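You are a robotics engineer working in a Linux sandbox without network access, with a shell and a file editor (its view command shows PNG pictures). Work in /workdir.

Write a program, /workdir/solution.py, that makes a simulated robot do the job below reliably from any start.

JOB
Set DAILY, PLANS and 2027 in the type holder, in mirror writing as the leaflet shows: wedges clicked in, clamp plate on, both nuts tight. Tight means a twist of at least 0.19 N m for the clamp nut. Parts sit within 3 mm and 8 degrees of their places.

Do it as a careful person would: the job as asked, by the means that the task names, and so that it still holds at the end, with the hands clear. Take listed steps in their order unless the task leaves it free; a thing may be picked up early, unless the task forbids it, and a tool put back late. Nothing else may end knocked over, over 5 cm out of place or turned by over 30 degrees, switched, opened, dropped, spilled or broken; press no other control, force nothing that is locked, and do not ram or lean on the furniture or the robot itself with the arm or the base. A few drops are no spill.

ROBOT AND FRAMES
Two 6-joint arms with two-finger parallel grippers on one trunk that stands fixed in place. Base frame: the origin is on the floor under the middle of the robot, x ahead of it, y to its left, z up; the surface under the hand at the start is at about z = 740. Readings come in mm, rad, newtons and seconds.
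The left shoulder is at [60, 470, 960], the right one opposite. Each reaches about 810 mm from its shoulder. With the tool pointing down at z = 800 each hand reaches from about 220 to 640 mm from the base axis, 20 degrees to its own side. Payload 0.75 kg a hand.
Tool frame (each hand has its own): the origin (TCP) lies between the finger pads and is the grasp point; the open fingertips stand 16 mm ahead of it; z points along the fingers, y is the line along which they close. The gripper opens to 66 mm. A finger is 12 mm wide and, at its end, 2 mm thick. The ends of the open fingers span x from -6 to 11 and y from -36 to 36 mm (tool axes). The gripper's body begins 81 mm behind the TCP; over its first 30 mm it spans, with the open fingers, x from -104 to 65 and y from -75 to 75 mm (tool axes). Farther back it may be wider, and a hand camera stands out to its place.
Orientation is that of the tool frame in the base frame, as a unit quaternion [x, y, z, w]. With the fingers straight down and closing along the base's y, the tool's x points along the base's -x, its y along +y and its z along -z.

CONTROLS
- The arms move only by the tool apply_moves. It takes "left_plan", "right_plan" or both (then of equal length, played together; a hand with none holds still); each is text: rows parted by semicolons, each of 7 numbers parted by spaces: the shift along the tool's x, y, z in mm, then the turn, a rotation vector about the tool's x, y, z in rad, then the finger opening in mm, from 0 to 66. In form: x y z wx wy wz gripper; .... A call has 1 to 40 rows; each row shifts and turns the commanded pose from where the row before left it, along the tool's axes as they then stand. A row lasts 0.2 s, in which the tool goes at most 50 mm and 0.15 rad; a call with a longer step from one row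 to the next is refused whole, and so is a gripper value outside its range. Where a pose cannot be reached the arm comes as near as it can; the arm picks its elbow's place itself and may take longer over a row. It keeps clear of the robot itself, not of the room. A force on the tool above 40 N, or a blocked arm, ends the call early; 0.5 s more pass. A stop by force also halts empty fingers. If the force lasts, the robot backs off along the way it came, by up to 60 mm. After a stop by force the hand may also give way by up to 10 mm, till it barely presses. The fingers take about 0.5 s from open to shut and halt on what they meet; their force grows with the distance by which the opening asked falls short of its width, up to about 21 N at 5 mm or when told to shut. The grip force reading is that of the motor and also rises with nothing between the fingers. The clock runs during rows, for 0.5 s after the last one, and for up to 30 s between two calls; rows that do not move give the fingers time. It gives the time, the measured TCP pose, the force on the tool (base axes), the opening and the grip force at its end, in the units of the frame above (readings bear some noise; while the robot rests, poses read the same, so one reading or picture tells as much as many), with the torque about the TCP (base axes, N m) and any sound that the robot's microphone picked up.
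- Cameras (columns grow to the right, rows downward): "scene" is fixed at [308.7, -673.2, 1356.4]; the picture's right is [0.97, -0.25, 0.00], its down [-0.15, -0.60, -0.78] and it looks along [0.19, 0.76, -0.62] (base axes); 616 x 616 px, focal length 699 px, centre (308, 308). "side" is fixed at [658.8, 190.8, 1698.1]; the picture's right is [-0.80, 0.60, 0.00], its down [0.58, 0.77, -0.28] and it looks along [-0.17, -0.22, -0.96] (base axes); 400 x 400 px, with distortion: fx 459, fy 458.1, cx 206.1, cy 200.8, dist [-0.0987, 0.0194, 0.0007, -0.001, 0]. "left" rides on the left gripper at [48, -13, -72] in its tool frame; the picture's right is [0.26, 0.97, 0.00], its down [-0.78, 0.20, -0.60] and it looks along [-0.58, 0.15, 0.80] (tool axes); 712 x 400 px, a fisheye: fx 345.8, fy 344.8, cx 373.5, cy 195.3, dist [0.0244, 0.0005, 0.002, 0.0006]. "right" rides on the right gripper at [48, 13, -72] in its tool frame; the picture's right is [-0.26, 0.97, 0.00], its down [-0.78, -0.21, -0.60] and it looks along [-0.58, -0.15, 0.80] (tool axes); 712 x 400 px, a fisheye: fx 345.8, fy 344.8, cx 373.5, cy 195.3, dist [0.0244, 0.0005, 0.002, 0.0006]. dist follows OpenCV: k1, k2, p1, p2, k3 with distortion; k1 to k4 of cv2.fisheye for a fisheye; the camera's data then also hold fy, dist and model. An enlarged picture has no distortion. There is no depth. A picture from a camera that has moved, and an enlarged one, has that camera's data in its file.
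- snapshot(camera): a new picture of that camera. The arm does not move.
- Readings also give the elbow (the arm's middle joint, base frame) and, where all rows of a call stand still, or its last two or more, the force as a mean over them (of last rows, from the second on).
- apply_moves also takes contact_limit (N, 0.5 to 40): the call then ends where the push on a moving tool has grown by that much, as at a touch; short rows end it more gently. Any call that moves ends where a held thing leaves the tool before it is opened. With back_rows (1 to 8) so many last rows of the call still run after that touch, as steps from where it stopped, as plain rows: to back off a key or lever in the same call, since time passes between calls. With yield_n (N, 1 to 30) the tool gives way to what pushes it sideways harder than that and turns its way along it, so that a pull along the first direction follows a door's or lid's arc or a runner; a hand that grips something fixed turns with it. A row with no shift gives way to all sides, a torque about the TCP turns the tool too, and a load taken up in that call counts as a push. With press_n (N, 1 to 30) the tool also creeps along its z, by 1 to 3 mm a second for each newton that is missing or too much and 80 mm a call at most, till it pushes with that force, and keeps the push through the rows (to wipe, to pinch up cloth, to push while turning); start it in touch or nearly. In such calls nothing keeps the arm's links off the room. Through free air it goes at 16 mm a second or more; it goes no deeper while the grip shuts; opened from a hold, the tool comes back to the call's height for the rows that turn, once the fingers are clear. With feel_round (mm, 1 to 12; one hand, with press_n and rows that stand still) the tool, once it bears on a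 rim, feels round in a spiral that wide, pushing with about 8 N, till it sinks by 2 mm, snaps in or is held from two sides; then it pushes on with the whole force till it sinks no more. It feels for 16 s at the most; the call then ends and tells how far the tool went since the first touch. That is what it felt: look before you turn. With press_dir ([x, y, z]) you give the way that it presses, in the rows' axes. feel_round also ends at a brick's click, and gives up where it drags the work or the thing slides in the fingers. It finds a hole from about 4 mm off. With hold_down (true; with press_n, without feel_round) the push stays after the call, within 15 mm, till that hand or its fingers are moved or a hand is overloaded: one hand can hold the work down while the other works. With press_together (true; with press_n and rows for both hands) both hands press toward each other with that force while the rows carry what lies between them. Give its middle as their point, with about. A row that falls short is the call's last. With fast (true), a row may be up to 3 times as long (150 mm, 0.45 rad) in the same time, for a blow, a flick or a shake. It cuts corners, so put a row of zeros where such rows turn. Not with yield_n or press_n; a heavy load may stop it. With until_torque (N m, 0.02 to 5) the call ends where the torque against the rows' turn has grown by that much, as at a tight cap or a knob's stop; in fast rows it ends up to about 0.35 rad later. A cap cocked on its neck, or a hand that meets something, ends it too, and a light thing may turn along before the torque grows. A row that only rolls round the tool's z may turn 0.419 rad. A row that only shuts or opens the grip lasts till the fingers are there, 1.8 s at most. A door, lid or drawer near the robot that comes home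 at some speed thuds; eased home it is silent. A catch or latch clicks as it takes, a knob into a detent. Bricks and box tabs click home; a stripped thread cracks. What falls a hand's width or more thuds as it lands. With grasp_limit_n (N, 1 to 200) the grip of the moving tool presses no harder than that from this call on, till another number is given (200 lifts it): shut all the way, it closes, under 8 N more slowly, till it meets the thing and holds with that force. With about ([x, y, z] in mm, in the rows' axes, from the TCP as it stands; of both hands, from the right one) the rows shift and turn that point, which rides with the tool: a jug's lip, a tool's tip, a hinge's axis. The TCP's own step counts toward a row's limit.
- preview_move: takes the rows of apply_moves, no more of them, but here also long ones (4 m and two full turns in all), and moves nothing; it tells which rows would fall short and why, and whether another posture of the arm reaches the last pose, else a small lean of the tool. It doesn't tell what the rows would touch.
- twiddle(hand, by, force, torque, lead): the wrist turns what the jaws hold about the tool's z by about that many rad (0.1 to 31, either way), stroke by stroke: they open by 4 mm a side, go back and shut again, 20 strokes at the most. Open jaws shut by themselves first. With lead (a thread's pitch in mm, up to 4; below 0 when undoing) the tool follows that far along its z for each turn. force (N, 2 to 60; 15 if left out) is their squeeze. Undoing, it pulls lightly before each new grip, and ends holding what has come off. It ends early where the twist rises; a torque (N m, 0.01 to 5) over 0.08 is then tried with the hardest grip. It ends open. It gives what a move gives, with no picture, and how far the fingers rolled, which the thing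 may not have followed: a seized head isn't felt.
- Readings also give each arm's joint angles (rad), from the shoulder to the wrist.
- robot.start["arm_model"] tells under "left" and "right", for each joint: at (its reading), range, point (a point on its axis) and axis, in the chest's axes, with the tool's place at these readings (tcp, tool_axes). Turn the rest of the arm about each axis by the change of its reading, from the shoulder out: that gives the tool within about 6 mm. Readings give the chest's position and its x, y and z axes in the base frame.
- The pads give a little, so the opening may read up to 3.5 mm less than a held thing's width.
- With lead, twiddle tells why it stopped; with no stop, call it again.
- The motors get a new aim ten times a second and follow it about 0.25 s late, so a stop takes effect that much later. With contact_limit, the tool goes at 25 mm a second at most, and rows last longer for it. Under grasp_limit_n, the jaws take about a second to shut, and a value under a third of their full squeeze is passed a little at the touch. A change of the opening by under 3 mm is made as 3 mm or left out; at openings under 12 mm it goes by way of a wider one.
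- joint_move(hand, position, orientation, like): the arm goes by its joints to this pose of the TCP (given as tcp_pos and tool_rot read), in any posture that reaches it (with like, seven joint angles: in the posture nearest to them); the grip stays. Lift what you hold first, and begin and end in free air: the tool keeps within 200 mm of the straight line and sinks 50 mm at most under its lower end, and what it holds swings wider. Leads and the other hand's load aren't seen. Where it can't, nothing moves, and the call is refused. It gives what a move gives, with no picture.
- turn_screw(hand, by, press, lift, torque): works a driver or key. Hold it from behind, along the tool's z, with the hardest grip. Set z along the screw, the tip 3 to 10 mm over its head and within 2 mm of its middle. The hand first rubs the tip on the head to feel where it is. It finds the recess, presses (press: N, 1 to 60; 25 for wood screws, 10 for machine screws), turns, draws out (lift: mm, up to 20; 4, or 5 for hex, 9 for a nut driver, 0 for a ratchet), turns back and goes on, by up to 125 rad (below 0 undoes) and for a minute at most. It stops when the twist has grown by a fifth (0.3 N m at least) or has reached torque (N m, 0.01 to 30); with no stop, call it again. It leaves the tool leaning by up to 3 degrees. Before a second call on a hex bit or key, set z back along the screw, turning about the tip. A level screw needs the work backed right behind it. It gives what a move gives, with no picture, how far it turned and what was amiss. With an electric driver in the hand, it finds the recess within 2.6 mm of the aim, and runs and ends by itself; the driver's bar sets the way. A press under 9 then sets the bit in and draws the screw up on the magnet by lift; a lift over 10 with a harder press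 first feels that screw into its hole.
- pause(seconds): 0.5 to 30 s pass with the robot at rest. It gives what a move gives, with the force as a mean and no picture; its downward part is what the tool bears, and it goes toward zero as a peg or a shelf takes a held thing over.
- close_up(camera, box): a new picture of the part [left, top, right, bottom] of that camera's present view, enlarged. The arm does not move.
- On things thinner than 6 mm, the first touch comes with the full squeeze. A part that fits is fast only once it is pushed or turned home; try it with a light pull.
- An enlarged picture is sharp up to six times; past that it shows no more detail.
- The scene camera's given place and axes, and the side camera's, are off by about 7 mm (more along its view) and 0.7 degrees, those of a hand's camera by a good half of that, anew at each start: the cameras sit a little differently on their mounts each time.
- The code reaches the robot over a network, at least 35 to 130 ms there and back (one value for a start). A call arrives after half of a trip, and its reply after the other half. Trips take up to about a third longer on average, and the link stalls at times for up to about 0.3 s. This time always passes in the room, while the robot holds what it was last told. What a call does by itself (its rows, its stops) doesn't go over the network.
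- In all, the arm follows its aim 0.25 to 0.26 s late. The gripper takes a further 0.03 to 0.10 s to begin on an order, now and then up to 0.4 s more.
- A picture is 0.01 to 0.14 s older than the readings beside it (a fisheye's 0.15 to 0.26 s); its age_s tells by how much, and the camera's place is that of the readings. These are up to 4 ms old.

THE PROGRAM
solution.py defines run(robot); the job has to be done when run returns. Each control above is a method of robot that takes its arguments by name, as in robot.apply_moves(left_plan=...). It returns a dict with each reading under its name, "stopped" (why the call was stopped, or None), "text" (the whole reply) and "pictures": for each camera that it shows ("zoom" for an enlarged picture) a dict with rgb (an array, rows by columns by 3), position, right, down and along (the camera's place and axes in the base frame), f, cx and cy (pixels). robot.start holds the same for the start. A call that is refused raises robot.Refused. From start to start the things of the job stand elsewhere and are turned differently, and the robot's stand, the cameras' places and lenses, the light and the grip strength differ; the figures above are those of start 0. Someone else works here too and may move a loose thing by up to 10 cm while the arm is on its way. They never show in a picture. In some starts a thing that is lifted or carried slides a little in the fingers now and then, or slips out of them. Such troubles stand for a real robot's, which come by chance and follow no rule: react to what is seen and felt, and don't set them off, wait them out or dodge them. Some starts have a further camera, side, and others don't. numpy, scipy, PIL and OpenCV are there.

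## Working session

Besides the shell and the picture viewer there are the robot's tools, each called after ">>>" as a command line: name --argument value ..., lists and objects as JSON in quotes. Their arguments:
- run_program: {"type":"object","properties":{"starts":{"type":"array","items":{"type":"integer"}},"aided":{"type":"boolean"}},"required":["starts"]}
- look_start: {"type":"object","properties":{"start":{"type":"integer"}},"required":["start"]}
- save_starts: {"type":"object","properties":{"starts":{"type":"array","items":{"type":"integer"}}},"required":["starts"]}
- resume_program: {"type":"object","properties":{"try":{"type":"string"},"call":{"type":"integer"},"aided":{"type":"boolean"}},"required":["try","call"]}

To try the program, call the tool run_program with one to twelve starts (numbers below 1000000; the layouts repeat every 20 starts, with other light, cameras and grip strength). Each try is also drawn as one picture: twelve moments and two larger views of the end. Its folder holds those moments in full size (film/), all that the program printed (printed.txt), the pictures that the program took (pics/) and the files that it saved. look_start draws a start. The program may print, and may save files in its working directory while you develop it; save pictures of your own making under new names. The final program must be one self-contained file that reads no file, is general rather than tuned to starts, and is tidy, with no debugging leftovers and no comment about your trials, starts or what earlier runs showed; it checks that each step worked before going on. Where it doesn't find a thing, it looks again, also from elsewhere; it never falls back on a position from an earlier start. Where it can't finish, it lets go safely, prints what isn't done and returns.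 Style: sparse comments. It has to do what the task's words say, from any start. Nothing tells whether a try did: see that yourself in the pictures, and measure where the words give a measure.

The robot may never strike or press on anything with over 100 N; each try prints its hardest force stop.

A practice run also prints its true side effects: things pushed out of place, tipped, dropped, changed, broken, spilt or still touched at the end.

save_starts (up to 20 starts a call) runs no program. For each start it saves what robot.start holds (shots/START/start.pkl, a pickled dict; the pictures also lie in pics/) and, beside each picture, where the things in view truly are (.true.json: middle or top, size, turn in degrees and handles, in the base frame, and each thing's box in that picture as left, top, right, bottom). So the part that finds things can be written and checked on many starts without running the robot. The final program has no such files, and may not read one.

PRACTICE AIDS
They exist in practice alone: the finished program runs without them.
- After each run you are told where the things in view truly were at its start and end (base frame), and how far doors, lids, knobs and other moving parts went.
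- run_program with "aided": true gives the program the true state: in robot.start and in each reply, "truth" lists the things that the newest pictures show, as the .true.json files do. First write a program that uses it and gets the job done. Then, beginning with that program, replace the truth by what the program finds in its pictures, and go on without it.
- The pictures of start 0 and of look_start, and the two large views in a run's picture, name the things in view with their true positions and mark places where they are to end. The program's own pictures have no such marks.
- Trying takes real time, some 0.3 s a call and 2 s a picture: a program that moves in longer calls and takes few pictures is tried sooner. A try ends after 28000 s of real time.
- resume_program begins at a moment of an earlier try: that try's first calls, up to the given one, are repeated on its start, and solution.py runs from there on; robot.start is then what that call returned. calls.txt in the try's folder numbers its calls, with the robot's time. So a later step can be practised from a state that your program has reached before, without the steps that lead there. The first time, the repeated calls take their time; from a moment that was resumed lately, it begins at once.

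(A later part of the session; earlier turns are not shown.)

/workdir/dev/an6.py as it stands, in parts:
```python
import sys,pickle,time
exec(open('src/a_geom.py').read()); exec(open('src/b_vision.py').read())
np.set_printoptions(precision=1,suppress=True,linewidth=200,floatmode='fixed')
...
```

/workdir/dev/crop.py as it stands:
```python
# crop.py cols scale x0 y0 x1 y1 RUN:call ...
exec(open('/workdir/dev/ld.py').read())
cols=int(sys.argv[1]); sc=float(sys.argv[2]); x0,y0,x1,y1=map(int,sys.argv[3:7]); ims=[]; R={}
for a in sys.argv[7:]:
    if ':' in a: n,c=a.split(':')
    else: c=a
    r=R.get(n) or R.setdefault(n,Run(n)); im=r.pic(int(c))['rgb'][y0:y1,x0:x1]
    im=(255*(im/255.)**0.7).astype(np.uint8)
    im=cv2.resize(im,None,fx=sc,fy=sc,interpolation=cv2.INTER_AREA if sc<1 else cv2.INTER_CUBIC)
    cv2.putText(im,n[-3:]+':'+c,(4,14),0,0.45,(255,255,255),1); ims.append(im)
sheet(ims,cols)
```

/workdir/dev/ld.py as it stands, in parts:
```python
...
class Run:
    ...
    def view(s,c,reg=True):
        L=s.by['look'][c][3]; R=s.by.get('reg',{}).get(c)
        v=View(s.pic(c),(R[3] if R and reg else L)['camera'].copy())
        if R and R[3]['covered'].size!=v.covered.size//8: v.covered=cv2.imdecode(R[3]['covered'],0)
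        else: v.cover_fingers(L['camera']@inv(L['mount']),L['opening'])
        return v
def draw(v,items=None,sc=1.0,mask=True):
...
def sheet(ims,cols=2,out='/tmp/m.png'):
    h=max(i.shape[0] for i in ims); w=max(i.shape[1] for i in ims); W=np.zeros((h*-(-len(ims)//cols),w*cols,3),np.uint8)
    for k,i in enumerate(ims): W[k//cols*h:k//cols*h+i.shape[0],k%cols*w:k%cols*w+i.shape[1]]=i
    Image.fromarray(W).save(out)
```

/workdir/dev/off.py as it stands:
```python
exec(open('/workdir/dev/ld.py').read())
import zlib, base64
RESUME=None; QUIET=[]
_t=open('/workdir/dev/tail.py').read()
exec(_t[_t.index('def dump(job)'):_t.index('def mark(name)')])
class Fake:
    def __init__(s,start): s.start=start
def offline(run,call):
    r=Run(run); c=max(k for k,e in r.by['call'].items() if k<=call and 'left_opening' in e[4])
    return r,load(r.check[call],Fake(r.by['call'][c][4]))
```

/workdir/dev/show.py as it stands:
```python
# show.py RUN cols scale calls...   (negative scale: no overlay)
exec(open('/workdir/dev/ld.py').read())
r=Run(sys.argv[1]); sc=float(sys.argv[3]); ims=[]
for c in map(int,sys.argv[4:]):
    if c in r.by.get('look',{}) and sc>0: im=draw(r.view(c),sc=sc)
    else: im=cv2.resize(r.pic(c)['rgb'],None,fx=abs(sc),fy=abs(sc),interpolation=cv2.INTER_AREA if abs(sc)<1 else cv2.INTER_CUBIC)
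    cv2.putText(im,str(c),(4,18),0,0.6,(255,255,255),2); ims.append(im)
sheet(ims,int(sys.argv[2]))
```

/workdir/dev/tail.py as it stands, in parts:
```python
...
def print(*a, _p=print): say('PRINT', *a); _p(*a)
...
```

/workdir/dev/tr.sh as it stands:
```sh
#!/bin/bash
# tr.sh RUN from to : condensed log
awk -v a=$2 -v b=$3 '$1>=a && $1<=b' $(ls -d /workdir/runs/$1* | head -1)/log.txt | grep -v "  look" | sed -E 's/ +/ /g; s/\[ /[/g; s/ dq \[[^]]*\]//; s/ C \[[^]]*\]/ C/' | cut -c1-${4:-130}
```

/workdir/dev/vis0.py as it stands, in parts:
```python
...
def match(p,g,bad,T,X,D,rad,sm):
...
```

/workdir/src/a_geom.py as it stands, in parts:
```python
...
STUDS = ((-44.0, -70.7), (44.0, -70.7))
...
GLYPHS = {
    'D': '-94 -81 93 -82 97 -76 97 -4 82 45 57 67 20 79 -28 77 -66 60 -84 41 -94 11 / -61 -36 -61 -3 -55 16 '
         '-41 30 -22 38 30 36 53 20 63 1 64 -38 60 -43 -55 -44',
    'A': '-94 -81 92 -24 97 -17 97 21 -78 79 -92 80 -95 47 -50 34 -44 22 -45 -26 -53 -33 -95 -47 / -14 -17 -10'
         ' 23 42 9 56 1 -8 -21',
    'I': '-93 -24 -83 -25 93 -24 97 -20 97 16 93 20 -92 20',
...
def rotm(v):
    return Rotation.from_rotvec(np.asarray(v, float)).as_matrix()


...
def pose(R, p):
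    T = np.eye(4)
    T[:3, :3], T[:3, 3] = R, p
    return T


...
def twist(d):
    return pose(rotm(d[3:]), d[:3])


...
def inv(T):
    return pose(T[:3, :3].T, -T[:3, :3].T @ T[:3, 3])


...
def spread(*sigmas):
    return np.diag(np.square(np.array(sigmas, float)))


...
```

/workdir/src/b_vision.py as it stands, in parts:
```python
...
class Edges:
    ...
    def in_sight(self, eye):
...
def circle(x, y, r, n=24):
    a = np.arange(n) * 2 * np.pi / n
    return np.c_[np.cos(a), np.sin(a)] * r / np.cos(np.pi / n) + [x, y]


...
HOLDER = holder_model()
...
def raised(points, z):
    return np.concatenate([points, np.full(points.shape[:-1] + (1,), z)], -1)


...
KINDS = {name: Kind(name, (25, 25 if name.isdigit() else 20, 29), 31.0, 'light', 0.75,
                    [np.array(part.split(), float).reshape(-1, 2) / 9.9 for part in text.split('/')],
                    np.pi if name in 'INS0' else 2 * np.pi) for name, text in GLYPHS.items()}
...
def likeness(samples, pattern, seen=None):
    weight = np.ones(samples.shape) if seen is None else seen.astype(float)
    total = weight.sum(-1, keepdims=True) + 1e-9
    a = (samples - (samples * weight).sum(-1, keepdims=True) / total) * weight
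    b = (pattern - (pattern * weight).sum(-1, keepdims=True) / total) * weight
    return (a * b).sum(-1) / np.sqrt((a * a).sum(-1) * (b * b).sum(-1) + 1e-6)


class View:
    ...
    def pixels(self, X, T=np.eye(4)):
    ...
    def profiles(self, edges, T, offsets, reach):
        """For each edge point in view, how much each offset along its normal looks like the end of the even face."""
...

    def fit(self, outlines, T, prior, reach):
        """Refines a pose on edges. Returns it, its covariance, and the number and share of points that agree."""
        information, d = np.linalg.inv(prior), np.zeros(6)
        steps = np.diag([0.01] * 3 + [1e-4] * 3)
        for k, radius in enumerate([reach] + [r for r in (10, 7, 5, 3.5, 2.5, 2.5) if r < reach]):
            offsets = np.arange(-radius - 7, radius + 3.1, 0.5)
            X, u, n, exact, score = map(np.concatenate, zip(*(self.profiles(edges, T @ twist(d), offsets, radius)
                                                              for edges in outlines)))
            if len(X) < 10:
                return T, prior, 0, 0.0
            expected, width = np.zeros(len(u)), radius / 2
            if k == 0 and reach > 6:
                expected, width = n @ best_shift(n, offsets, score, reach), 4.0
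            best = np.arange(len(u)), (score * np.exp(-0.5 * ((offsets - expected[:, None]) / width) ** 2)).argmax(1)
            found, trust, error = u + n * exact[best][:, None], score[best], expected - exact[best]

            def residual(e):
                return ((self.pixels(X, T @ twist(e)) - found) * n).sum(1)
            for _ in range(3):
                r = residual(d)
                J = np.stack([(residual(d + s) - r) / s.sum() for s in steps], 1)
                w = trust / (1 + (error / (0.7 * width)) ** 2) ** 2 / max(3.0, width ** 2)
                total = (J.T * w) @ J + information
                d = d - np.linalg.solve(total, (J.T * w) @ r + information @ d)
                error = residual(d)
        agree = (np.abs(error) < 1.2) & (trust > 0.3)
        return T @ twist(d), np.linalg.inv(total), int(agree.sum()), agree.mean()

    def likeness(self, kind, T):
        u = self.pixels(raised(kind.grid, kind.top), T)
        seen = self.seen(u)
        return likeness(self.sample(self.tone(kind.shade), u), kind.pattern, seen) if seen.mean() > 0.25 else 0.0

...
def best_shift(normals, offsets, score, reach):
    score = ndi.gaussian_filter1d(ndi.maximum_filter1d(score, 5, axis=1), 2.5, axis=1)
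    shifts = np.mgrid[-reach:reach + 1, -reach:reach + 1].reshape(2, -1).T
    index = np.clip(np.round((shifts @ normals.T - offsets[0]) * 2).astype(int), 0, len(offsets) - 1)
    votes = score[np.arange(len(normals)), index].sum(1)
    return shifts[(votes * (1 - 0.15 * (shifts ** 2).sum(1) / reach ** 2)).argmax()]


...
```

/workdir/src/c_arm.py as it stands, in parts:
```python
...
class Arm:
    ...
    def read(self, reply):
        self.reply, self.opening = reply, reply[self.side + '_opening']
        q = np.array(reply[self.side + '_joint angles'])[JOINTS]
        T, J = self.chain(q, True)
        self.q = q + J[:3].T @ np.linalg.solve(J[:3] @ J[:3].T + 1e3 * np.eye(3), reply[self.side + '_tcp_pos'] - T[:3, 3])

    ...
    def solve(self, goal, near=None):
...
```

View /tmp/m.png

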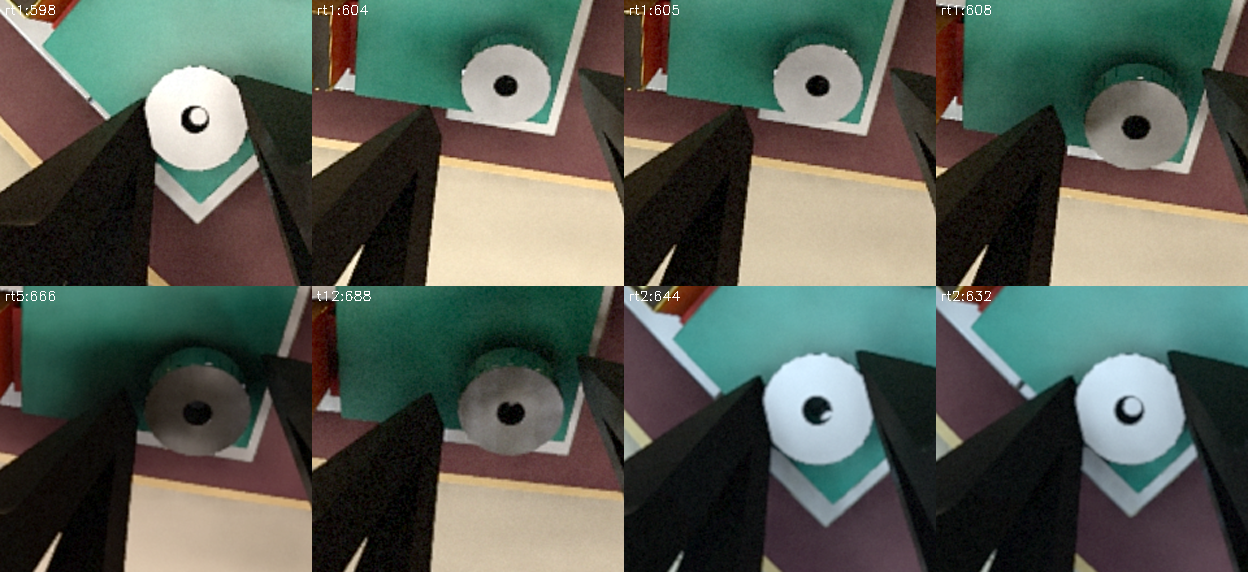

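```bash
cd /workdir && for s in 1 2 5 12; do grep "fit plate\|fit nut" runs/021_start$s/log.txt | sed -E 's/ +/ /g' | awk '/plate/{l=l2;l2=$0} END{print l; print l2}'; done; cat > /tmp/t.py <<'E'
exec(open('/workdir/dev/off.py').read())
ims=[]
for n,cs in (('021_start2',(586,632)),('021_start1',(589,598))):
  r=Run(n); ck=max(k for k in r.check if k<=cs[0]); r,job=offline(n,ck)
  for c in cs:
    v=r.view(c)
    items=[(HOLDER.X[HOLDER.in_sight(v.camera[:3,3])],np.eye(4))]+[(p.landmark.X,np.eye(4)) for p in job.parts if p.landmark]
    items+=[(raised(circle(*s,2.15,12),41),np.eye(4)) for s in STUDS]
    ims.append(draw(v,items,1.6)[:480,150:950])
sheet(ims,2)
E
python3 /tmp/t.py
```

```text
 574 fit plate [ -1.1 -56.6 27.5] [ 0.7 0.6 -90.1] moved [ 0.2 -0.0 -0.3] 0.72
 577 fit plate [ -1.0 -56.5 26.7] [ -0.0 0.2 -90.1] moved [-1.0 0.2 -1.3] 0.83
 571 fit plate [ 0.2 -57.9 29.0] [ -0.6 -1.5 -90.1] moved [-1.6 -0.2 -0.5] 0.70
 574 fit plate [ -0.1 -58.5 29.0] [ -0.1 -0.1 -90.3] moved [-0.1 0.2 1.0] 0.83
 589 fit plate [ 0.2 -58.1 31.9] [ 0.3 0.4 -89.7] moved [ 0.0 -0.1 -0.0] 0.67
 592 fit plate [ 0.8 -58.6 30.5] [ -0.2 -0.1 -89.8] moved [-1.2 0.1 2.5] 0.81
 649 fit plate [ 0.5 -57.6 31.2] [ 0.2 -0.4 -89.4] moved [ 0.1 -0.1 -0.1] 0.76
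 652 fit plate [ 0.4 -57.1 26.5] [ -0.1 0.1 -89.8] moved [ 0.4 -0.4 -1.5] 0.83
```

View /tmp/m.png

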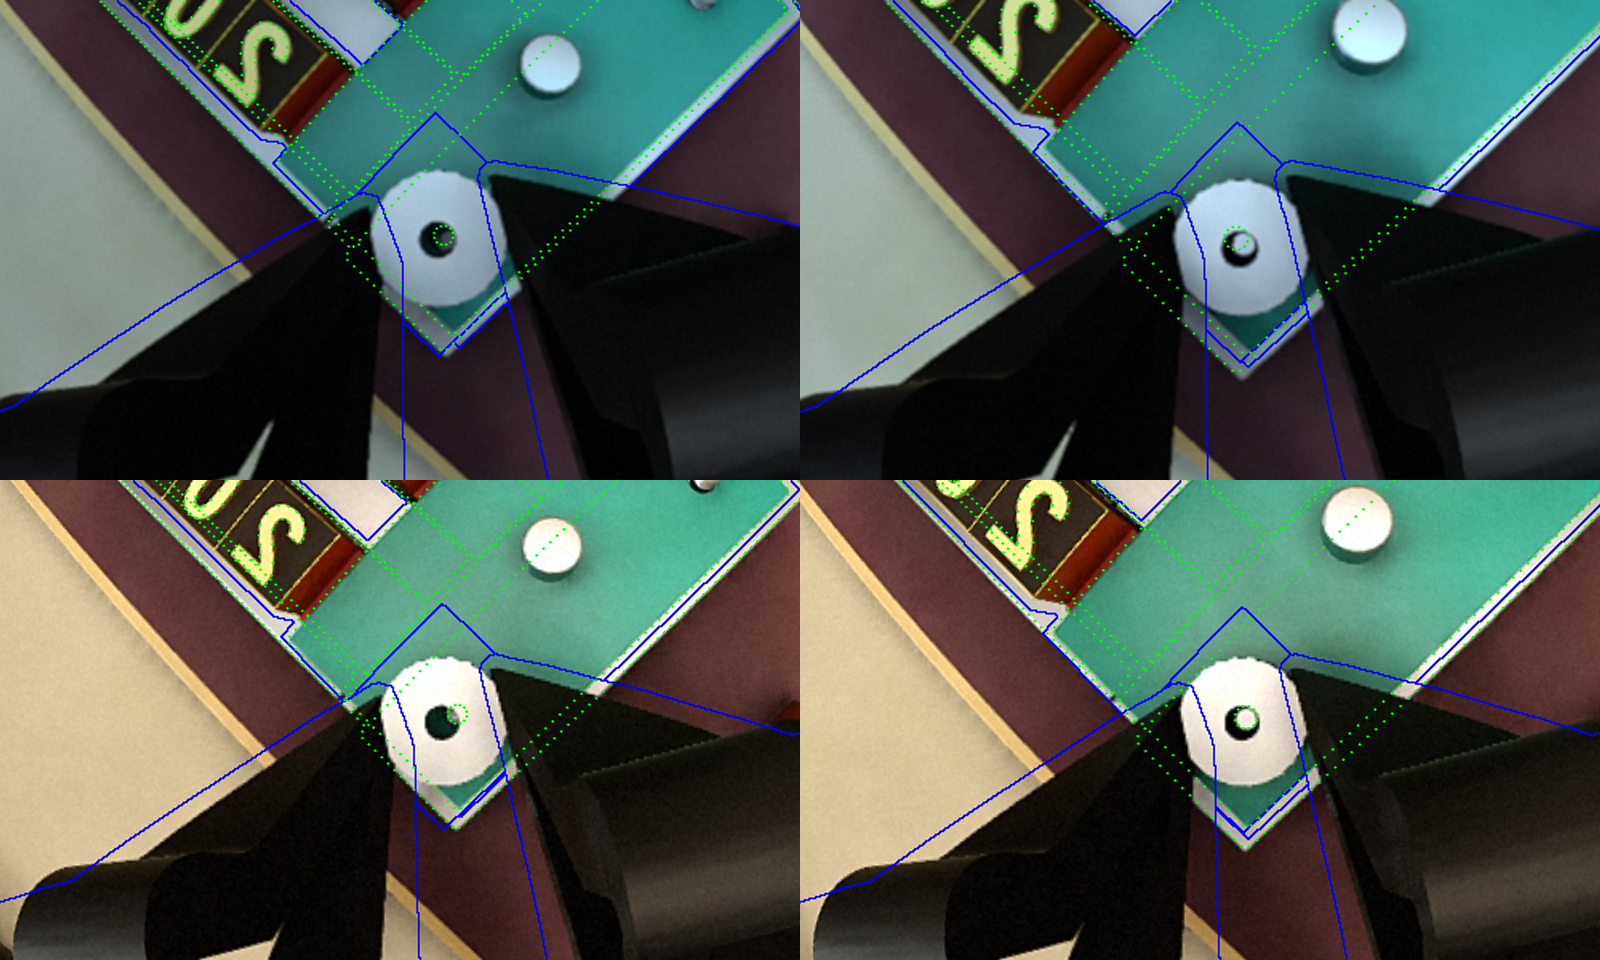

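```bash
cd /workdir && for s in 1 2 5 12; do grep -A1 "heard: snap" runs/021_start$s/log.txt | grep "mv" | sed -E 's/ +/ /g; s/ dq \[[^]]*\]//' | cut -c1-110; done; dev/tr.sh 021_start13 508 539 | grep "part\|fit\|=="; dev/tr.sh 021_start5 425 456 | grep "fit\|==" ; grep -h "grip r 0" runs/021_start*/log.txt | awk '{print $NF}' | sort -n | awk '{a[NR]=$1} END{print a[1],a[int(NR/2)],a[NR]}'
```

```text
 501 mv r 5 tip [ 46.4 -29.5 28.7] err [-1.4 -0.8 -0.8] C [0.2, 3.0, 13.9] part 
 529 mv r 5 tip [ 1.5 -29.0 28.0] err [-0.7 0.0 -1.2] C [6.9, 10.3, 16.6] part 
 556 mv r 5 tip [-44.1 -29.4 27.1] err [ 0.6 -1.9 -1.4] C [1.8, 3.8, 15.6] part 
 448 mv r 7 tip [ 46.9 -29.6 27.7] err [-0.3 -1.2 -1.7] C [4.9, 5.6, 21.7] part 
 475 mv r 5 tip [ 2.4 -29.1 27.5] err [ 1.1 -0.7 -1.4] C [-1.3, -2.2, 14.4] part 
 504 mv r 5 tip [-44.6 -29.0 27.5] err [ 0.4 -1.2 -0.3] C [-2.7, -1.9, 20.7] part 
 513 mv r 5 tip [ 46.4 -29.8 27.7] err [-1.0 -1.6 -1.6] C [3.6, 4.2, 14.4] part 
 540 mv r 5 tip [ 1.8 -28.7 28.1] err [-0.3 -0.6 -0.7] C [3.8, 4.5, 14.2] part 
 569 mv r 5 tip [-44.4 -29.4 27.1] err [ 0.9 -1.4 -1.4] C [2.4, 3.3, 16.5] part 
 468 mv r 5 tip [ 46.5 -29.0 28.2] err [-0.9 -0.6 -1.2] C [5.9, 7.3, 16.8] part 
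 569 mv r 3 tip [ -0.3 -27.9 27.9] err [-0.3 -0.4 0.0] C [-3.9, -3.1, 14.4] part 
 629 mv r 5 tip [-45.5 -28.7 27.7] err [-0.5 -0.9 -1.1] C [3.6, 4.9, 18.1] part 
 512 == lower_into_channel right 45.00 -31.14 3.50
 514 fit wedge [45.8 -33.8 54.8] [-0.1 -6.7 -0.1] moved [0.1 -0.2 -2.8] 0.93
 517 fit wedge [46.6 -35.4 26.2] [-1.0 -6.8 0.0] moved [-0.0 0.0 0.5] 0.92
 518 mv r 3 tip [46.3 -29.9 38.7] err [-0.1 -0.5 1.3] C part [47.6 -30.8 26.3]
 519 mv r 3 tip [47.7 -30.2 33.2] err [1.7 -0.8 2.7] C part [49.0 -31.1 20.8]
 520 mv r 3 tip [42.6 -30.1 31.1] err [0.4 -1.0 1.3] C part [43.7 -31.1 18.6]
 521 mv r 8 tip [46.7 -29.8 29.9] err [3.0 -0.7 5.4] C part [46.5 -30.8 17.4]
 522 fit wedge [48.3 -30.6 21.2] [0.2 -0.2 -0.1] moved [1.0 -0.4 4.3] 0.96
 523 mv r 3 tip [45.8 -30.0 34.7] err [-1.4 -0.8 -2.6] C part [46.6 -30.7 26.5]
 525 fit wedge [48.2 -35.0 25.5] [0.4 -6.9 0.0] moved [0.1 -0.2 -3.9] 0.92
 526 mv r 3 tip [44.2 -29.5 38.2] err [-2.0 -0.1 -0.1] C part [45.5 -30.5 26.1]
 527 mv r 3 tip [46.5 -29.5 32.0] err [0.7 -0.1 1.8] C part [47.8 -30.5 20.0]
 528 mv r 3 tip [41.9 -29.6 31.2] err [-0.3 -0.3 1.7] C part [43.0 -30.5 19.1]
 529 mv r 8 tip [45.7 -29.5 28.0] err [2.0 -0.3 3.9] C part [45.5 -30.4 15.9]
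 530 fit wedge [45.5 -30.4 21.7] [1.0 0.1 -0.1] moved [0.2 -0.3 6.1] 0.96
 531 mv r 3 tip [44.5 -29.9 32.3] err [-0.8 -0.7 -3.3] C part [44.3 -30.4 26.4]
 533 fit wedge [48.6 -34.5 24.0] [-0.1 -6.9 0.1] moved [-0.2 0.2 -6.1] 0.92
 534 mv r 3 tip [46.7 -29.9 36.2] err [0.2 -0.7 -0.4] C part [47.9 -31.0 24.2]
 535 mv r 3 tip [46.4 -30.0 29.7] err [0.4 -0.8 -0.3] C part [47.5 -31.1 17.7]
 536 mv r 3 tip [42.9 -30.1 29.5] err [0.5 -0.9 -0.4] C part [43.8 -31.1 17.4]
 537 mv r 8 tip [45.9 -29.7 27.8] err [2.0 -0.7 3.7] C part [45.6 -30.9 15.8]
 538 fit wedge [45.6 -30.5 20.5] [-0.0 -0.3 0.0] moved [-0.0 -0.3 4.7] 0.97
 539 mv r 3 tip [48.5 -30.1 36.8] err [2.7 -0.9 1.1] C part [48.2 -30.8 29.5]
 426 == lower_into_channel right 45.00 -30.86 3.50
 428 fit wedge [46.5 -35.2 56.1] [-0.1 -6.9 -0.3] moved [-0.0 0.1 -2.4] 0.94
 432 fit wedge [48.0 -34.0 30.5] [-0.2 -7.2 -0.5] moved [0.0 0.0 -0.4] 0.94
 438 fit wedge [45.9 -30.5 20.4] [-0.9 -0.1 0.0] moved [0.1 -0.4 4.0] 0.98
 441 fit wedge [47.9 -34.7 24.8] [1.2 -5.9 0.4] moved [-0.4 -0.2 -3.7] 0.94
 446 fit wedge [45.5 -30.3 21.8] [1.0 -0.1 0.0] moved [0.3 -0.4 5.7] 0.97
 449 fit wedge [48.1 -35.6 21.9] [-0.5 -6.8 0.3] moved [-0.3 0.2 -6.3] 0.93
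 455 fit wedge [45.8 -30.3 20.9] [0.1 -0.4 0.0] moved [0.2 -0.3 4.9] 0.97
23.70 31.90 34.00
```

```bash
cd /workdir && python3 dev/crop.py 4 1.3 240 50 480 270 021_start13:517 522 530 538 021_start5:438 446 020:188 021_start12:586;  dev/tr.sh 021_start13 509 513; dev/tr.sh 021_start5 484 510 | grep "part\|fit\|=="
```

```text
 509 mv r 3 tip [91.9 -266.2 8.2] err [-0.8 -0.9 -0.5]
 510 mv r 3 tip [92.9 -267.8 9.4] err [-0.0 -1.8 -0.0]
 511 mv r 3 tip [93.6 -265.9 10.4] err [0.4 0.6 0.3]
 512 grip r 0 23.80 26.00
 512 == lower_into_channel right 45.00 -31.14 3.50
 513 mv r 22 tip [45.2 -32.5 68.5] err [-1.3 0.6 0.9]
 487 == set_wedge 0
 487 == pick right wedge
 489 fit wedge [2.1 -219.0 2.3] [0.0 -0.0 -0.1] moved [0.3 0.0 2.3] 0.99
 494 == lower_into_channel right 45.00 -30.86 3.50
 496 fit wedge [45.8 -34.1 55.4] [-0.2 -6.9 -0.1] moved [0.3 0.2 -2.5] 0.94
 498 fit wedge [47.5 -34.0 29.3] [-0.5 -7.2 -0.3] moved [-0.0 0.0 -0.4] 0.93
 500 mv r 3 tip [45.4 -29.5 37.3] err [-0.9 -0.3 -0.0] C part [46.7 -30.6 26.1]
 501 mv r 3 tip [46.0 -29.4 30.5] err [0.1 -0.4 1.3] C part [47.3 -30.5 19.3]
 502 mv r 3 tip [43.4 -29.3 27.9] err [1.0 -1.3 -0.2] C part [44.7 -30.7 16.7]
 503 mv r 8 tip [45.1 -30.5 24.3] err [1.3 -2.0 1.0] C part [44.9 -32.0 13.1]
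 504 fit wedge [44.9 -29.3 12.2] [-1.4 -0.1 -0.2] moved [0.1 0.4 -0.4] 0.79
 504 == release right 34 30
 506 == press_wedge wedge
```

View /tmp/m.png

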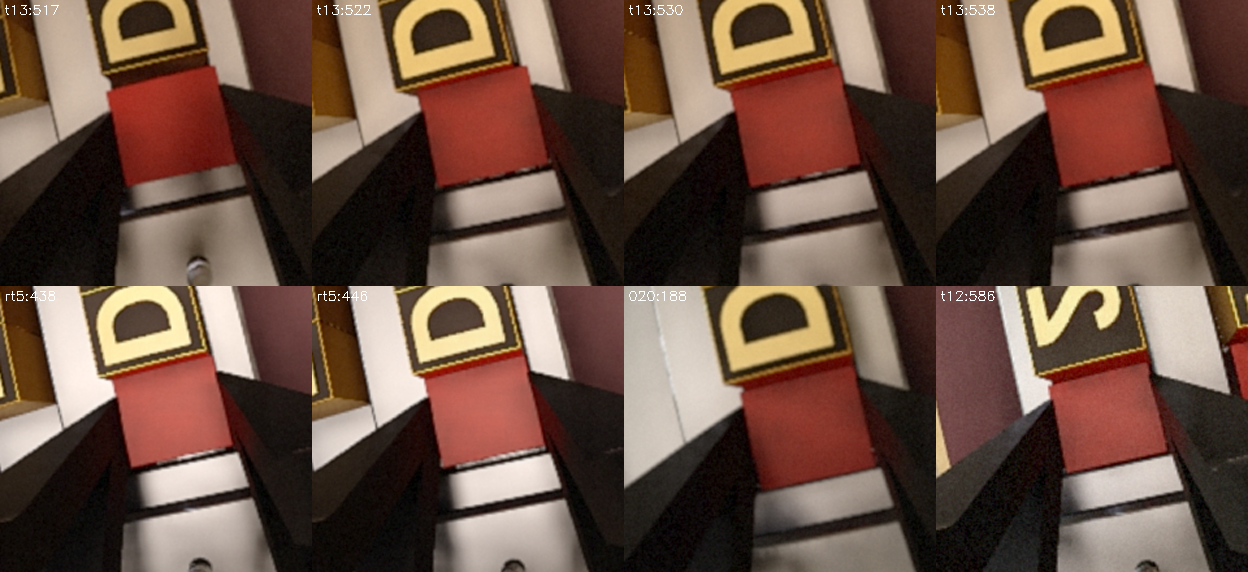

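```bash
cd /workdir && dev/tr.sh 021_start13 232 257 | grep "part\|fit\|=="; echo; dev/tr.sh 021_start1 82 95 | grep "part\|fit\|=="; for s in 1 2 4 5 12 13; do grep -c "== lower_into" runs/021_start$s/log.txt; done
```

```text
 233 fit L [2.7 1.4 28.9] [0.5 -6.8 0.0] moved [0.1 0.0 0.5] 0.98
 235 mv l 3 tip [-1.5 -3.2 35.1] err [-1.0 -0.5 0.5] C part [1.2 0.2 18.4]
 236 mv l 3 tip [-1.8 -2.4 35.1] err [2.2 -0.1 0.9] C part [0.8 1.0 18.5]
 237 mv l 8 tip [-0.7 0.8 34.4] err [1.6 0.4 5.3] C part [0.7 3.2 17.4]
 238 fit L [0.8 3.7 17.1] [-2.7 -1.9 0.9] moved [0.7 0.0 0.4] 0.98
 239 mv l 3 tip [-0.0 3.8 37.6] err [0.5 2.6 -4.1] C part [1.2 6.4 21.0]
 242 fit L [1.9 0.9 26.8] [0.5 -6.4 -0.1] moved [0.1 0.1 0.6] 0.98
 244 mv l 3 tip [0.5 -4.2 38.5] err [1.1 -1.1 4.6] C part [3.5 -0.6 22.8]
 245 mv l 3 tip [-2.2 -1.7 35.4] err [2.0 1.2 2.2] C part [0.6 2.0 19.6]
 246 mv l 8 tip [-0.3 1.1 32.9] err [2.1 0.9 4.6] C part [1.0 3.7 16.7]
 247 fit L [1.1 3.7 17.5] [-2.6 -1.5 1.2] moved [0.7 0.0 0.3] 0.97
 248 mv l 3 tip [-0.1 2.4 39.1] err [0.1 1.3 -2.3] C part [1.2 5.1 23.2]
 251 fit L [3.5 0.7 28.8] [0.5 -6.5 -0.0] moved [0.7 0.0 0.2] 0.97
 253 mv l 3 tip [-1.7 -4.7 35.2] err [-1.3 -1.9 1.9] C part [1.0 -1.3 19.7]
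 254 mv l 3 tip [-2.0 -2.1 33.6] err [2.1 0.4 -0.0] C part [0.6 1.5 18.2]
 255 mv l 8 tip [-1.0 -0.0 33.1] err [1.5 0.2 5.1] C part [0.4 2.7 17.3]
 256 fit L [0.9 2.4 17.9] [-2.4 -1.6 0.8] moved [0.7 0.0 0.1] 0.97
 257 mv l 3 tip [-0.1 2.4 38.7] err [0.3 2.7 -2.9] C part [1.0 5.2 23.0]

 82 fit I [44.5 -18.0 51.1] [-0.3 -6.5 0.3] moved [0.2 -0.1 -1.3] 0.96
 87 fit I [48.5 -16.9 27.3] [-0.3 -7.2 -0.1] moved [0.1 0.0 -0.8] 0.96
 89 mv r 3 tip [47.7 -12.8 41.7] err [2.2 1.2 4.4] C part [49.6 -16.1 22.4]
 90 mv r 3 tip [42.2 -14.5 38.8] err [0.2 -0.4 2.2] C part [43.6 -17.8 19.5]
 91 mv r 8 tip [45.0 -14.4 35.0] err [0.8 -0.0 3.6] C part [44.3 -17.5 15.6]
 92 fit I [44.8 -17.5 15.4] [-0.1 -0.0 -0.3] moved [-0.0 0.0 -0.3] 0.98
 92 == slide right 0
 93 mv r 5 tip [46.2 0.8 35.9] err [0.7 1.5 5.3] C part [45.5 -2.0 16.2]
 94 mv r 8 tip [49.2 9.3 37.8] err [3.5 -1.2 7.1] C part [48.5 6.4 18.1]
 95 fit I [48.8 5.9 18.0] [0.3 -0.0 -0.1] moved [-0.0 0.0 -0.2] 0.98
18
17
5
18
18
19
```

```bash
cd /workdir && python3 dev/show.py 021_start13 2 0.9 233 238 256 223 2>&1 | tail -1; dev/tr.sh 021_start13 200 238 | grep "reg\|fit"
```

```text
 201 fit A [21.4 265.5 2.0] [0.0 0.0 0.7] moved [0.2 0.0 2.0] 0.99
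 207 reg l True 373 0.85 d [-0.2 -0.6 -0.7] [0.3 0.1 0.0]
 207 fit A [0.7 21.3 52.8] [0.5 -6.5 -0.3] moved [-0.1 0.1 -0.5] 0.98
 210 reg l True 269 0.78 d [0.1 0.2 0.3] [0.1 0.0 0.0]
 210 fit A [2.8 21.0 30.1] [0.8 -6.8 -0.3] moved [-0.0 0.0 -0.2] 0.98
 216 reg l True 198 0.66 d [0.2 -0.4 -0.3] [0.1 -0.0 -0.1]
 216 fit A [-0.0 23.5 13.9] [-2.3 -1.8 0.9] moved [-0.0 0.0 -0.0] 0.98
 219 reg l True 195 0.67 d [0.0 -0.4 0.2] [-0.1 0.1 0.0]
 219 fit A [-0.4 29.7 13.6] [-0.3 -1.2 0.5] moved [-0.0 0.0 0.1] 0.99
 223 fit L [-43.6 266.3 3.2] [-0.0 0.0 -0.8] moved [0.6 0.6 3.2] 0.99
 230 reg l True 353 0.85 d [-0.0 -0.3 -0.6] [0.2 -0.0 0.2]
 230 fit L [0.2 1.2 52.7] [0.4 -6.4 -0.0] moved [0.6 -0.2 0.4] 0.99
 233 reg l True 323 0.82 d [0.2 -0.1 1.2] [0.1 0.0 0.0]
 233 fit L [2.7 1.4 28.9] [0.5 -6.8 0.0] moved [0.1 0.0 0.5] 0.98
 238 reg l True 276 0.75 d [0.2 0.4 -0.5] [0.2 -0.0 -0.0]
 238 fit L [0.8 3.7 17.1] [-2.7 -1.9 0.9] moved [0.7 0.0 0.4] 0.98
```

View /tmp/m.png

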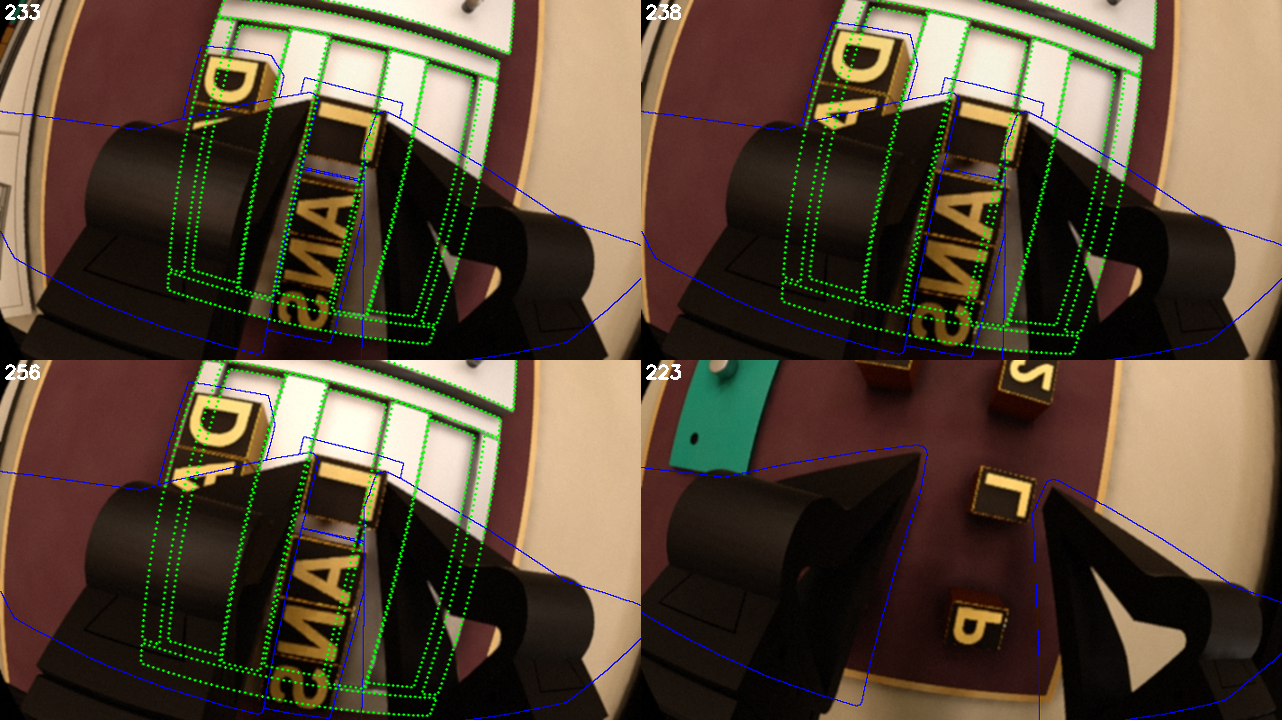

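```bash
cd /workdir && python3 - <<'E'
s=open('src/b_vision.py').read()
old=s[s.index("    def fit(self, outlines, T, prior, reach):"):s.index("    def likeness(self, kind, T):")]
new='''    def fit(self, outlines, T, prior, reach, glare=1e-3):
        """Refines a pose on edges, which glare may widen by about so many pixels.
        Returns the pose, its covariance, and the number and share of points that agree."""
        information, d = np.linalg.inv(block_diag(prior, glare ** 2)), np.zeros(7)
        steps = np.diag([0.01] * 3 + [1e-4] * 3 + [0.01])
        for k, radius in enumerate([reach] + [r for r in (10, 7, 5, 3.5, 2.5, 2.5) if r < reach]):
            offsets = np.arange(-radius - 7, radius + 3.1, 0.5)
            X, u, n, exact, score = map(np.concatenate, zip(*(self.profiles(edges, T @ twist(d[:6]), offsets, radius)
                                                              for edges in outlines)))
            if len(X) < 10:
                return T, prior, 0, 0.0
            expected, width = np.full(len(u), d[6]), radius / 2
            if k == 0 and reach > 6:
                expected, width = n @ best_shift(n, offsets, score, reach), 4.0
            best = np.arange(len(u)), (score * np.exp(-0.5 * ((offsets - expected[:, None]) / width) ** 2)).argmax(1)
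            found, trust, error = u + n * exact[best][:, None], score[best], expected - exact[best]

            def residual(e):
                return ((self.pixels(X, T @ twist(e[:6])) - found) * n).sum(1) + e[6]
            for _ in range(3):
                r = residual(d)
                J = np.stack([(residual(d + s) - r) / s.sum() for s in steps], 1)
                w = trust / (1 + (error / (0.7 * width)) ** 2) ** 2 / max(3.0, width ** 2)
                total = (J.T * w) @ J + information
                d = d - np.linalg.solve(total, (J.T * w) @ r + information @ d)
                error = residual(d)
        agree = (np.abs(error) < 1.2) & (trust > 0.3)
        self.last = d[6]
        return T @ twist(d[:6]), np.linalg.inv(total)[:6, :6], int(agree.sum()), agree.mean()

'''
s=s.replace(old,new)
open('src/b_vision.py','w').write(s)
E
cat > /tmp/t.py <<'E'
exec(open('/workdir/dev/off.py').read())
import re,collections
res=collections.defaultdict(list)
for n in ('021_start1','021_start2','021_start4','021_start5','021_start12','021_start13'):
    r=Run(n); L=open(r.dir+'/log.txt').read().split('\n'); ctx=''; G=[]
    for l in L:
        m=re.match(r'\s*(\d+) == (\w+)',l)
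        if m: ctx=m.group(2); continue
        m=re.match(r'\s*(\d+)   fit (\w+) \[(.*?)\] \[(.*?)\] moved',l)
        if m and m.group(2) in GLYPHS and ctx in('finish_row','slide'):
            c=int(m.group(1)); k=KINDS[m.group(2)]; T=pose(rotm(np.radians(np.array(m.group(4).split(),float))),np.array(m.group(3).split(),float))
            if c not in r.by['reg']: continue
            v=r.view(c); out=[]
            for g in (1e-3,1.0):
                U=T
                for _ in range(2): U,cov,_,_=v.fit([k.edges],U,spread(2,2,8,0.01,0.01,0.04),5,g)
                out+=[U[2,3]-12,cov[2,2]**.5]
            res[ctx,k.name].append(out); G.append(v.last)
    print(n,'glare %.2f +- %.2f'%(np.mean(G),np.std(G)))
for k in sorted(res):
    a=np.array(res[k]); print(k,len(a),'plain %.1f+-%.1f (%.1f)  nuis %.1f+-%.1f (%.1f)'%(a[:,0].mean(),a[:,0].std(),a[:,1].mean(),a[:,2].mean(),a[:,2].std(),a[:,3].mean()))
E
python3 /tmp/t.py
```

```text
021_start1 glare 0.20 +- 0.15Traceback (most recent call last):
  File "/tmp/t.py", line 18, in <module>
    res[ctx,k.name].append(out); G.append(v.last)
                                          ^^^^^^
AttributeError: 'View' object has no attribute 'last'
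```

```bash
cd /workdir && sed -i 's/G.append(v.last)/G.append(getattr(v,"last",0))/' /tmp/t.py && python3 /tmp/t.py
```

```text
021_start1 glare 0.20 +- 0.15
021_start2 glare 0.32 +- 0.13
021_start4 glare 0.15 +- 0.14
021_start5 glare 0.21 +- 0.11
021_start12 glare 0.30 +- 0.17
021_start13 glare 0.39 +- 0.18
('finish_row', '0') 5 plain 1.2+-0.9 (2.3)  nuis -2.5+-0.3 (2.6)
('finish_row', '2') 10 plain 1.6+-0.8 (2.3)  nuis -1.9+-0.5 (2.6)
('finish_row', '7') 5 plain 3.2+-1.2 (3.0)  nuis -0.5+-0.4 (3.5)
('finish_row', 'A') 14 plain 1.7+-1.1 (2.7)  nuis -1.6+-0.4 (3.7)
('finish_row', 'D') 9 plain 0.7+-0.4 (1.9)  nuis -2.0+-0.3 (2.1)
('finish_row', 'I') 9 plain 1.8+-0.8 (3.2)  nuis 1.0+-0.2 (3.8)
('finish_row', 'L') 14 plain 3.5+-1.0 (2.8)  nuis 0.5+-0.3 (3.3)
('finish_row', 'N') 5 plain 2.9+-0.6 (2.1)  nuis -0.4+-0.5 (2.5)
('finish_row', 'P') 5 plain 1.4+-0.3 (2.3)  nuis -2.8+-0.5 (2.9)
('finish_row', 'S') 5 plain 1.6+-0.9 (2.0)  nuis -1.4+-0.5 (2.3)
('finish_row', 'Y') 9 plain 0.4+-0.5 (5.2)  nuis 0.2+-0.2 (5.3)
('slide', '0') 5 plain -0.5+-0.2 (1.0)  nuis -0.7+-0.2 (1.1)
('slide', '2') 10 plain 0.0+-0.5 (1.2)  nuis -0.6+-0.4 (1.2)
('slide', '7') 5 plain 1.1+-0.6 (1.9)  nuis -0.6+-0.4 (2.6)
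('slide', 'A') 11 plain 1.4+-0.6 (1.2)  nuis 0.8+-0.5 (1.7)
('slide', 'D') 6 plain 1.0+-0.6 (0.8)  nuis 0.4+-0.6 (0.9)
('slide', 'I') 11 plain 0.5+-2.0 (3.1)  nuis 0.5+-1.9 (6.1)
('slide', 'L') 11 plain 1.6+-0.5 (1.5)  nuis 1.1+-0.5 (1.6)
('slide', 'N') 5 plain 1.0+-0.3 (0.9)  nuis 0.4+-0.2 (0.9)
('slide', 'P') 5 plain 1.4+-0.5 (0.9)  nuis -0.1+-0.2 (1.1)
('slide', 'S') 5 plain 1.0+-0.5 (0.9)  nuis 0.7+-0.3 (0.9)
('slide', 'Y') 6 plain 0.3+-0.6 (1.5)  nuis -0.1+-0.7 (2.1)
```

```bash
cd /workdir && cat > /tmp/t2.py <<'E'
exec(open('/workdir/dev/off.py').read())
import re
for n,cs in (('021_start13',(216,219,223,230,233,238,247,256,321)),('021_start1',(82,87,92,95))):
    r=Run(n); L=open(r.dir+'/log.txt').read().split('\n')
    for l in L:
        m=re.match(r'\s*(\d+)   fit (\w+) \[(.*?)\] \[(.*?)\] moved',l)
        if m and int(m.group(1)) in cs:
            c=int(m.group(1)); k=KINDS[m.group(2)]; T=pose(rotm(np.radians(np.array(m.group(4).split(),float))),np.array(m.group(3).split(),float))
            out=[]
            for mask in (1,0):
              v=r.view(c)
              if not mask: v.covered=cv2.erode(v.covered,np.ones((13,13),np.uint8))
              for g in (1e-3,0.5):
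                U=T
                for _ in range(2): U,cov,cnt,_=v.fit([k.edges],U,spread(2,2,8,0.01,0.01,0.04),5,g)
                out+=['%.1f(%.1f,%d)'%(U[2,3],cov[2,2]**.5,cnt)]
            print(n,c,k.name,T[:3,3],*out)
E
python3 /tmp/t2.py; dev/tr.sh 021_start13 340 375 | grep "fit L\|part"
```

```text
021_start13 216 A [-0.0 23.5 13.9] 13.9(1.3,64) 13.5(1.8,66) 13.8(1.2,71) 13.1(1.6,76)
021_start13 219 A [-0.4 29.7 13.6] 13.6(1.3,64) 13.1(1.7,66) 13.5(1.2,71) 12.7(1.6,76)
021_start13 223 L [-43.6 266.3   3.2] 3.9(1.9,64) 1.6(2.3,64) 3.9(1.9,64) 1.6(2.3,64)
021_start13 230 L [ 0.2  1.2 52.7] 54.9(2.9,43) 50.3(1.6,48) 51.7(1.7,52) 50.4(1.5,52)
021_start13 233 L [ 2.7  1.4 28.9] 30.4(2.8,43) 25.8(1.6,48) 27.6(1.8,50) 25.9(1.5,52)
021_start13 238 L [ 0.8  3.7 17.1] 18.6(2.9,43) 13.9(1.6,48) 15.0(1.5,52) 14.0(1.5,52)
021_start13 247 L [ 1.1  3.7 17.5] 18.6(2.9,42) 13.5(1.6,48) 18.7(2.8,45) 13.5(1.5,52)
021_start13 256 L [ 0.9  2.4 17.9] 18.5(2.9,42) 13.6(1.6,48) 18.7(2.7,46) 13.7(1.5,52)
021_start13 321 L [ 0.7  2.6 18.0] 18.5(2.9,43) 13.8(1.6,47) 14.9(1.4,53) 14.0(1.5,53)
021_start1 82 I [ 44.5 -18.0  51.1] 48.9(3.4,38) 49.3(5.2,38) 48.8(3.2,43) 49.2(5.1,43)
021_start1 87 I [ 48.5 -16.9  27.3] 25.9(3.4,38) 26.2(5.2,38) 25.8(3.2,43) 26.0(5.1,43)
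021_start1 92 I [ 44.8 -17.5  15.4] 14.9(3.4,38) 14.9(5.2,38) 14.7(3.2,43) 14.8(5.1,43)
021_start1 95 I [48.8  5.9 18.0] 17.6(3.4,38) 17.6(5.2,38) 17.4(3.2,43) 17.5(5.1,43)
 355 fit L [0.3 263.7 3.2] [-0.0 0.0 -0.5] moved [0.8 0.5 3.2] 0.99
 361 fit L [1.2 1.2 54.5] [0.3 -6.6 0.1] moved [0.3 0.1 -0.3] 0.99
 364 fit L [1.4 1.1 26.7] [0.5 -6.3 -0.1] moved [0.0 -0.1 0.0] 0.99
 369 mv l 3 tip [-1.1 -2.2 38.8] err [-0.7 -0.6 0.9] C part [1.4 0.6 19.3]
 370 mv l 3 tip [-2.5 -3.2 37.4] err [1.3 -0.7 0.6] C part [0.1 -0.1 18.0]
 371 mv l 8 tip [0.2 -1.3 33.5] err [2.0 0.6 1.9] C part [0.5 1.4 13.9]
 372 fit L [0.5 1.5 14.0] [-0.2 -0.2 0.0] moved [-0.0 -0.1 -0.2] 0.99
 373 mv l 3 tip [-0.2 3.2 33.7] err [-0.4 -4.3 2.7] C part [-0.0 6.0 14.0]
 374 mv l 3 tip [0.1 4.1 33.6] err [-0.2 -3.3 2.5] C part [0.2 7.1 13.9]
 375 mv l 3 tip [-0.1 7.0 33.5] err [-0.5 -2.1 2.9] C part [0.1 10.1 13.8]
```

```bash
cd /workdir && dev/tr.sh 021_start9 0 22 | head -40; dev/tr.sh 021_start2 510 517; python3 dev/crop.py 3 0.55 0 0 712 712 021_start9:6 8 10 021_start2:517 174 021_start4:159
```

```text
 0 == recover
 2 == take_stock
 2 == take_bearings left
 3 mv r 23 tip [-66.7 -290.1 141.0] err [3.3 -0.1 1.0]
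 5 mv l 14 tip [-9.0 30.2 169.2] err [1.0 0.2 -0.8]
 7 mv l 6 tip [-42.0 -38.7 170.1] err [-2.0 1.3 0.1]
 9 mv l 9 tip [-31.2 110.4 171.1] err [-1.2 0.4 1.1]
 11 mv l 8 tip [50.0 80.3 168.6] err [-0.0 0.3 -1.4]
 13 mv l 7 tip [-0.4 13.4 99.9] err [-0.4 -1.6 -0.1]
 14 cal left False [48.3 -13.3 -73.2]
 15 mv l 4 tip [12.2 15.6 99.9] err [0.2 0.6 -0.1]
 16 cal left False [48.2 -13.2 -73.3]
 17 mv l 5 tip [-10.9 15.4 97.6] err [1.1 0.4 -2.4]
 18 cal left False [48.0 -13.2 -73.0]
 19 mv l 8 tip [-97.1 0.1 169.1] err [2.9 0.1 -0.9]
 20 PRINT Trouble: the type holder was not found
 20 == recover
 22 == take_stock
 22 == take_bearings left
 510 fit plate [124.3 212.9 4.2] [0.3 -0.3 -0.5] moved [-0.3 -0.8 4.2] 0.80
 511 mv l 4 tip [128.6 214.8 33.9] err [0.5 -0.9 0.7]
 512 mv l 3 tip [128.3 213.7 19.0] err [0.1 -2.1 2.7]
 513 mv l 3 tip [125.7 216.3 10.4] err [-1.9 0.2 -3.0]
 514 mv l 3 tip [128.3 216.1 12.3] err [0.7 0.4 -1.0]
 515 grip l 0 12.80 23.90
 516 mv l 25 tip [-0.1 -58.2 63.0] err [-2.9 3.0 -5.1]
 517 reg l False 57 0.63 d [0.0 0.0 0.0] [0.0 0.0 0.0]
 517 fit plate [-4.4 -52.9 54.4] [-0.4 1.0 -89.9] moved [0.6 0.7 -0.6] 0.71
 517 PRINT Trouble: the holder is not where it was
```

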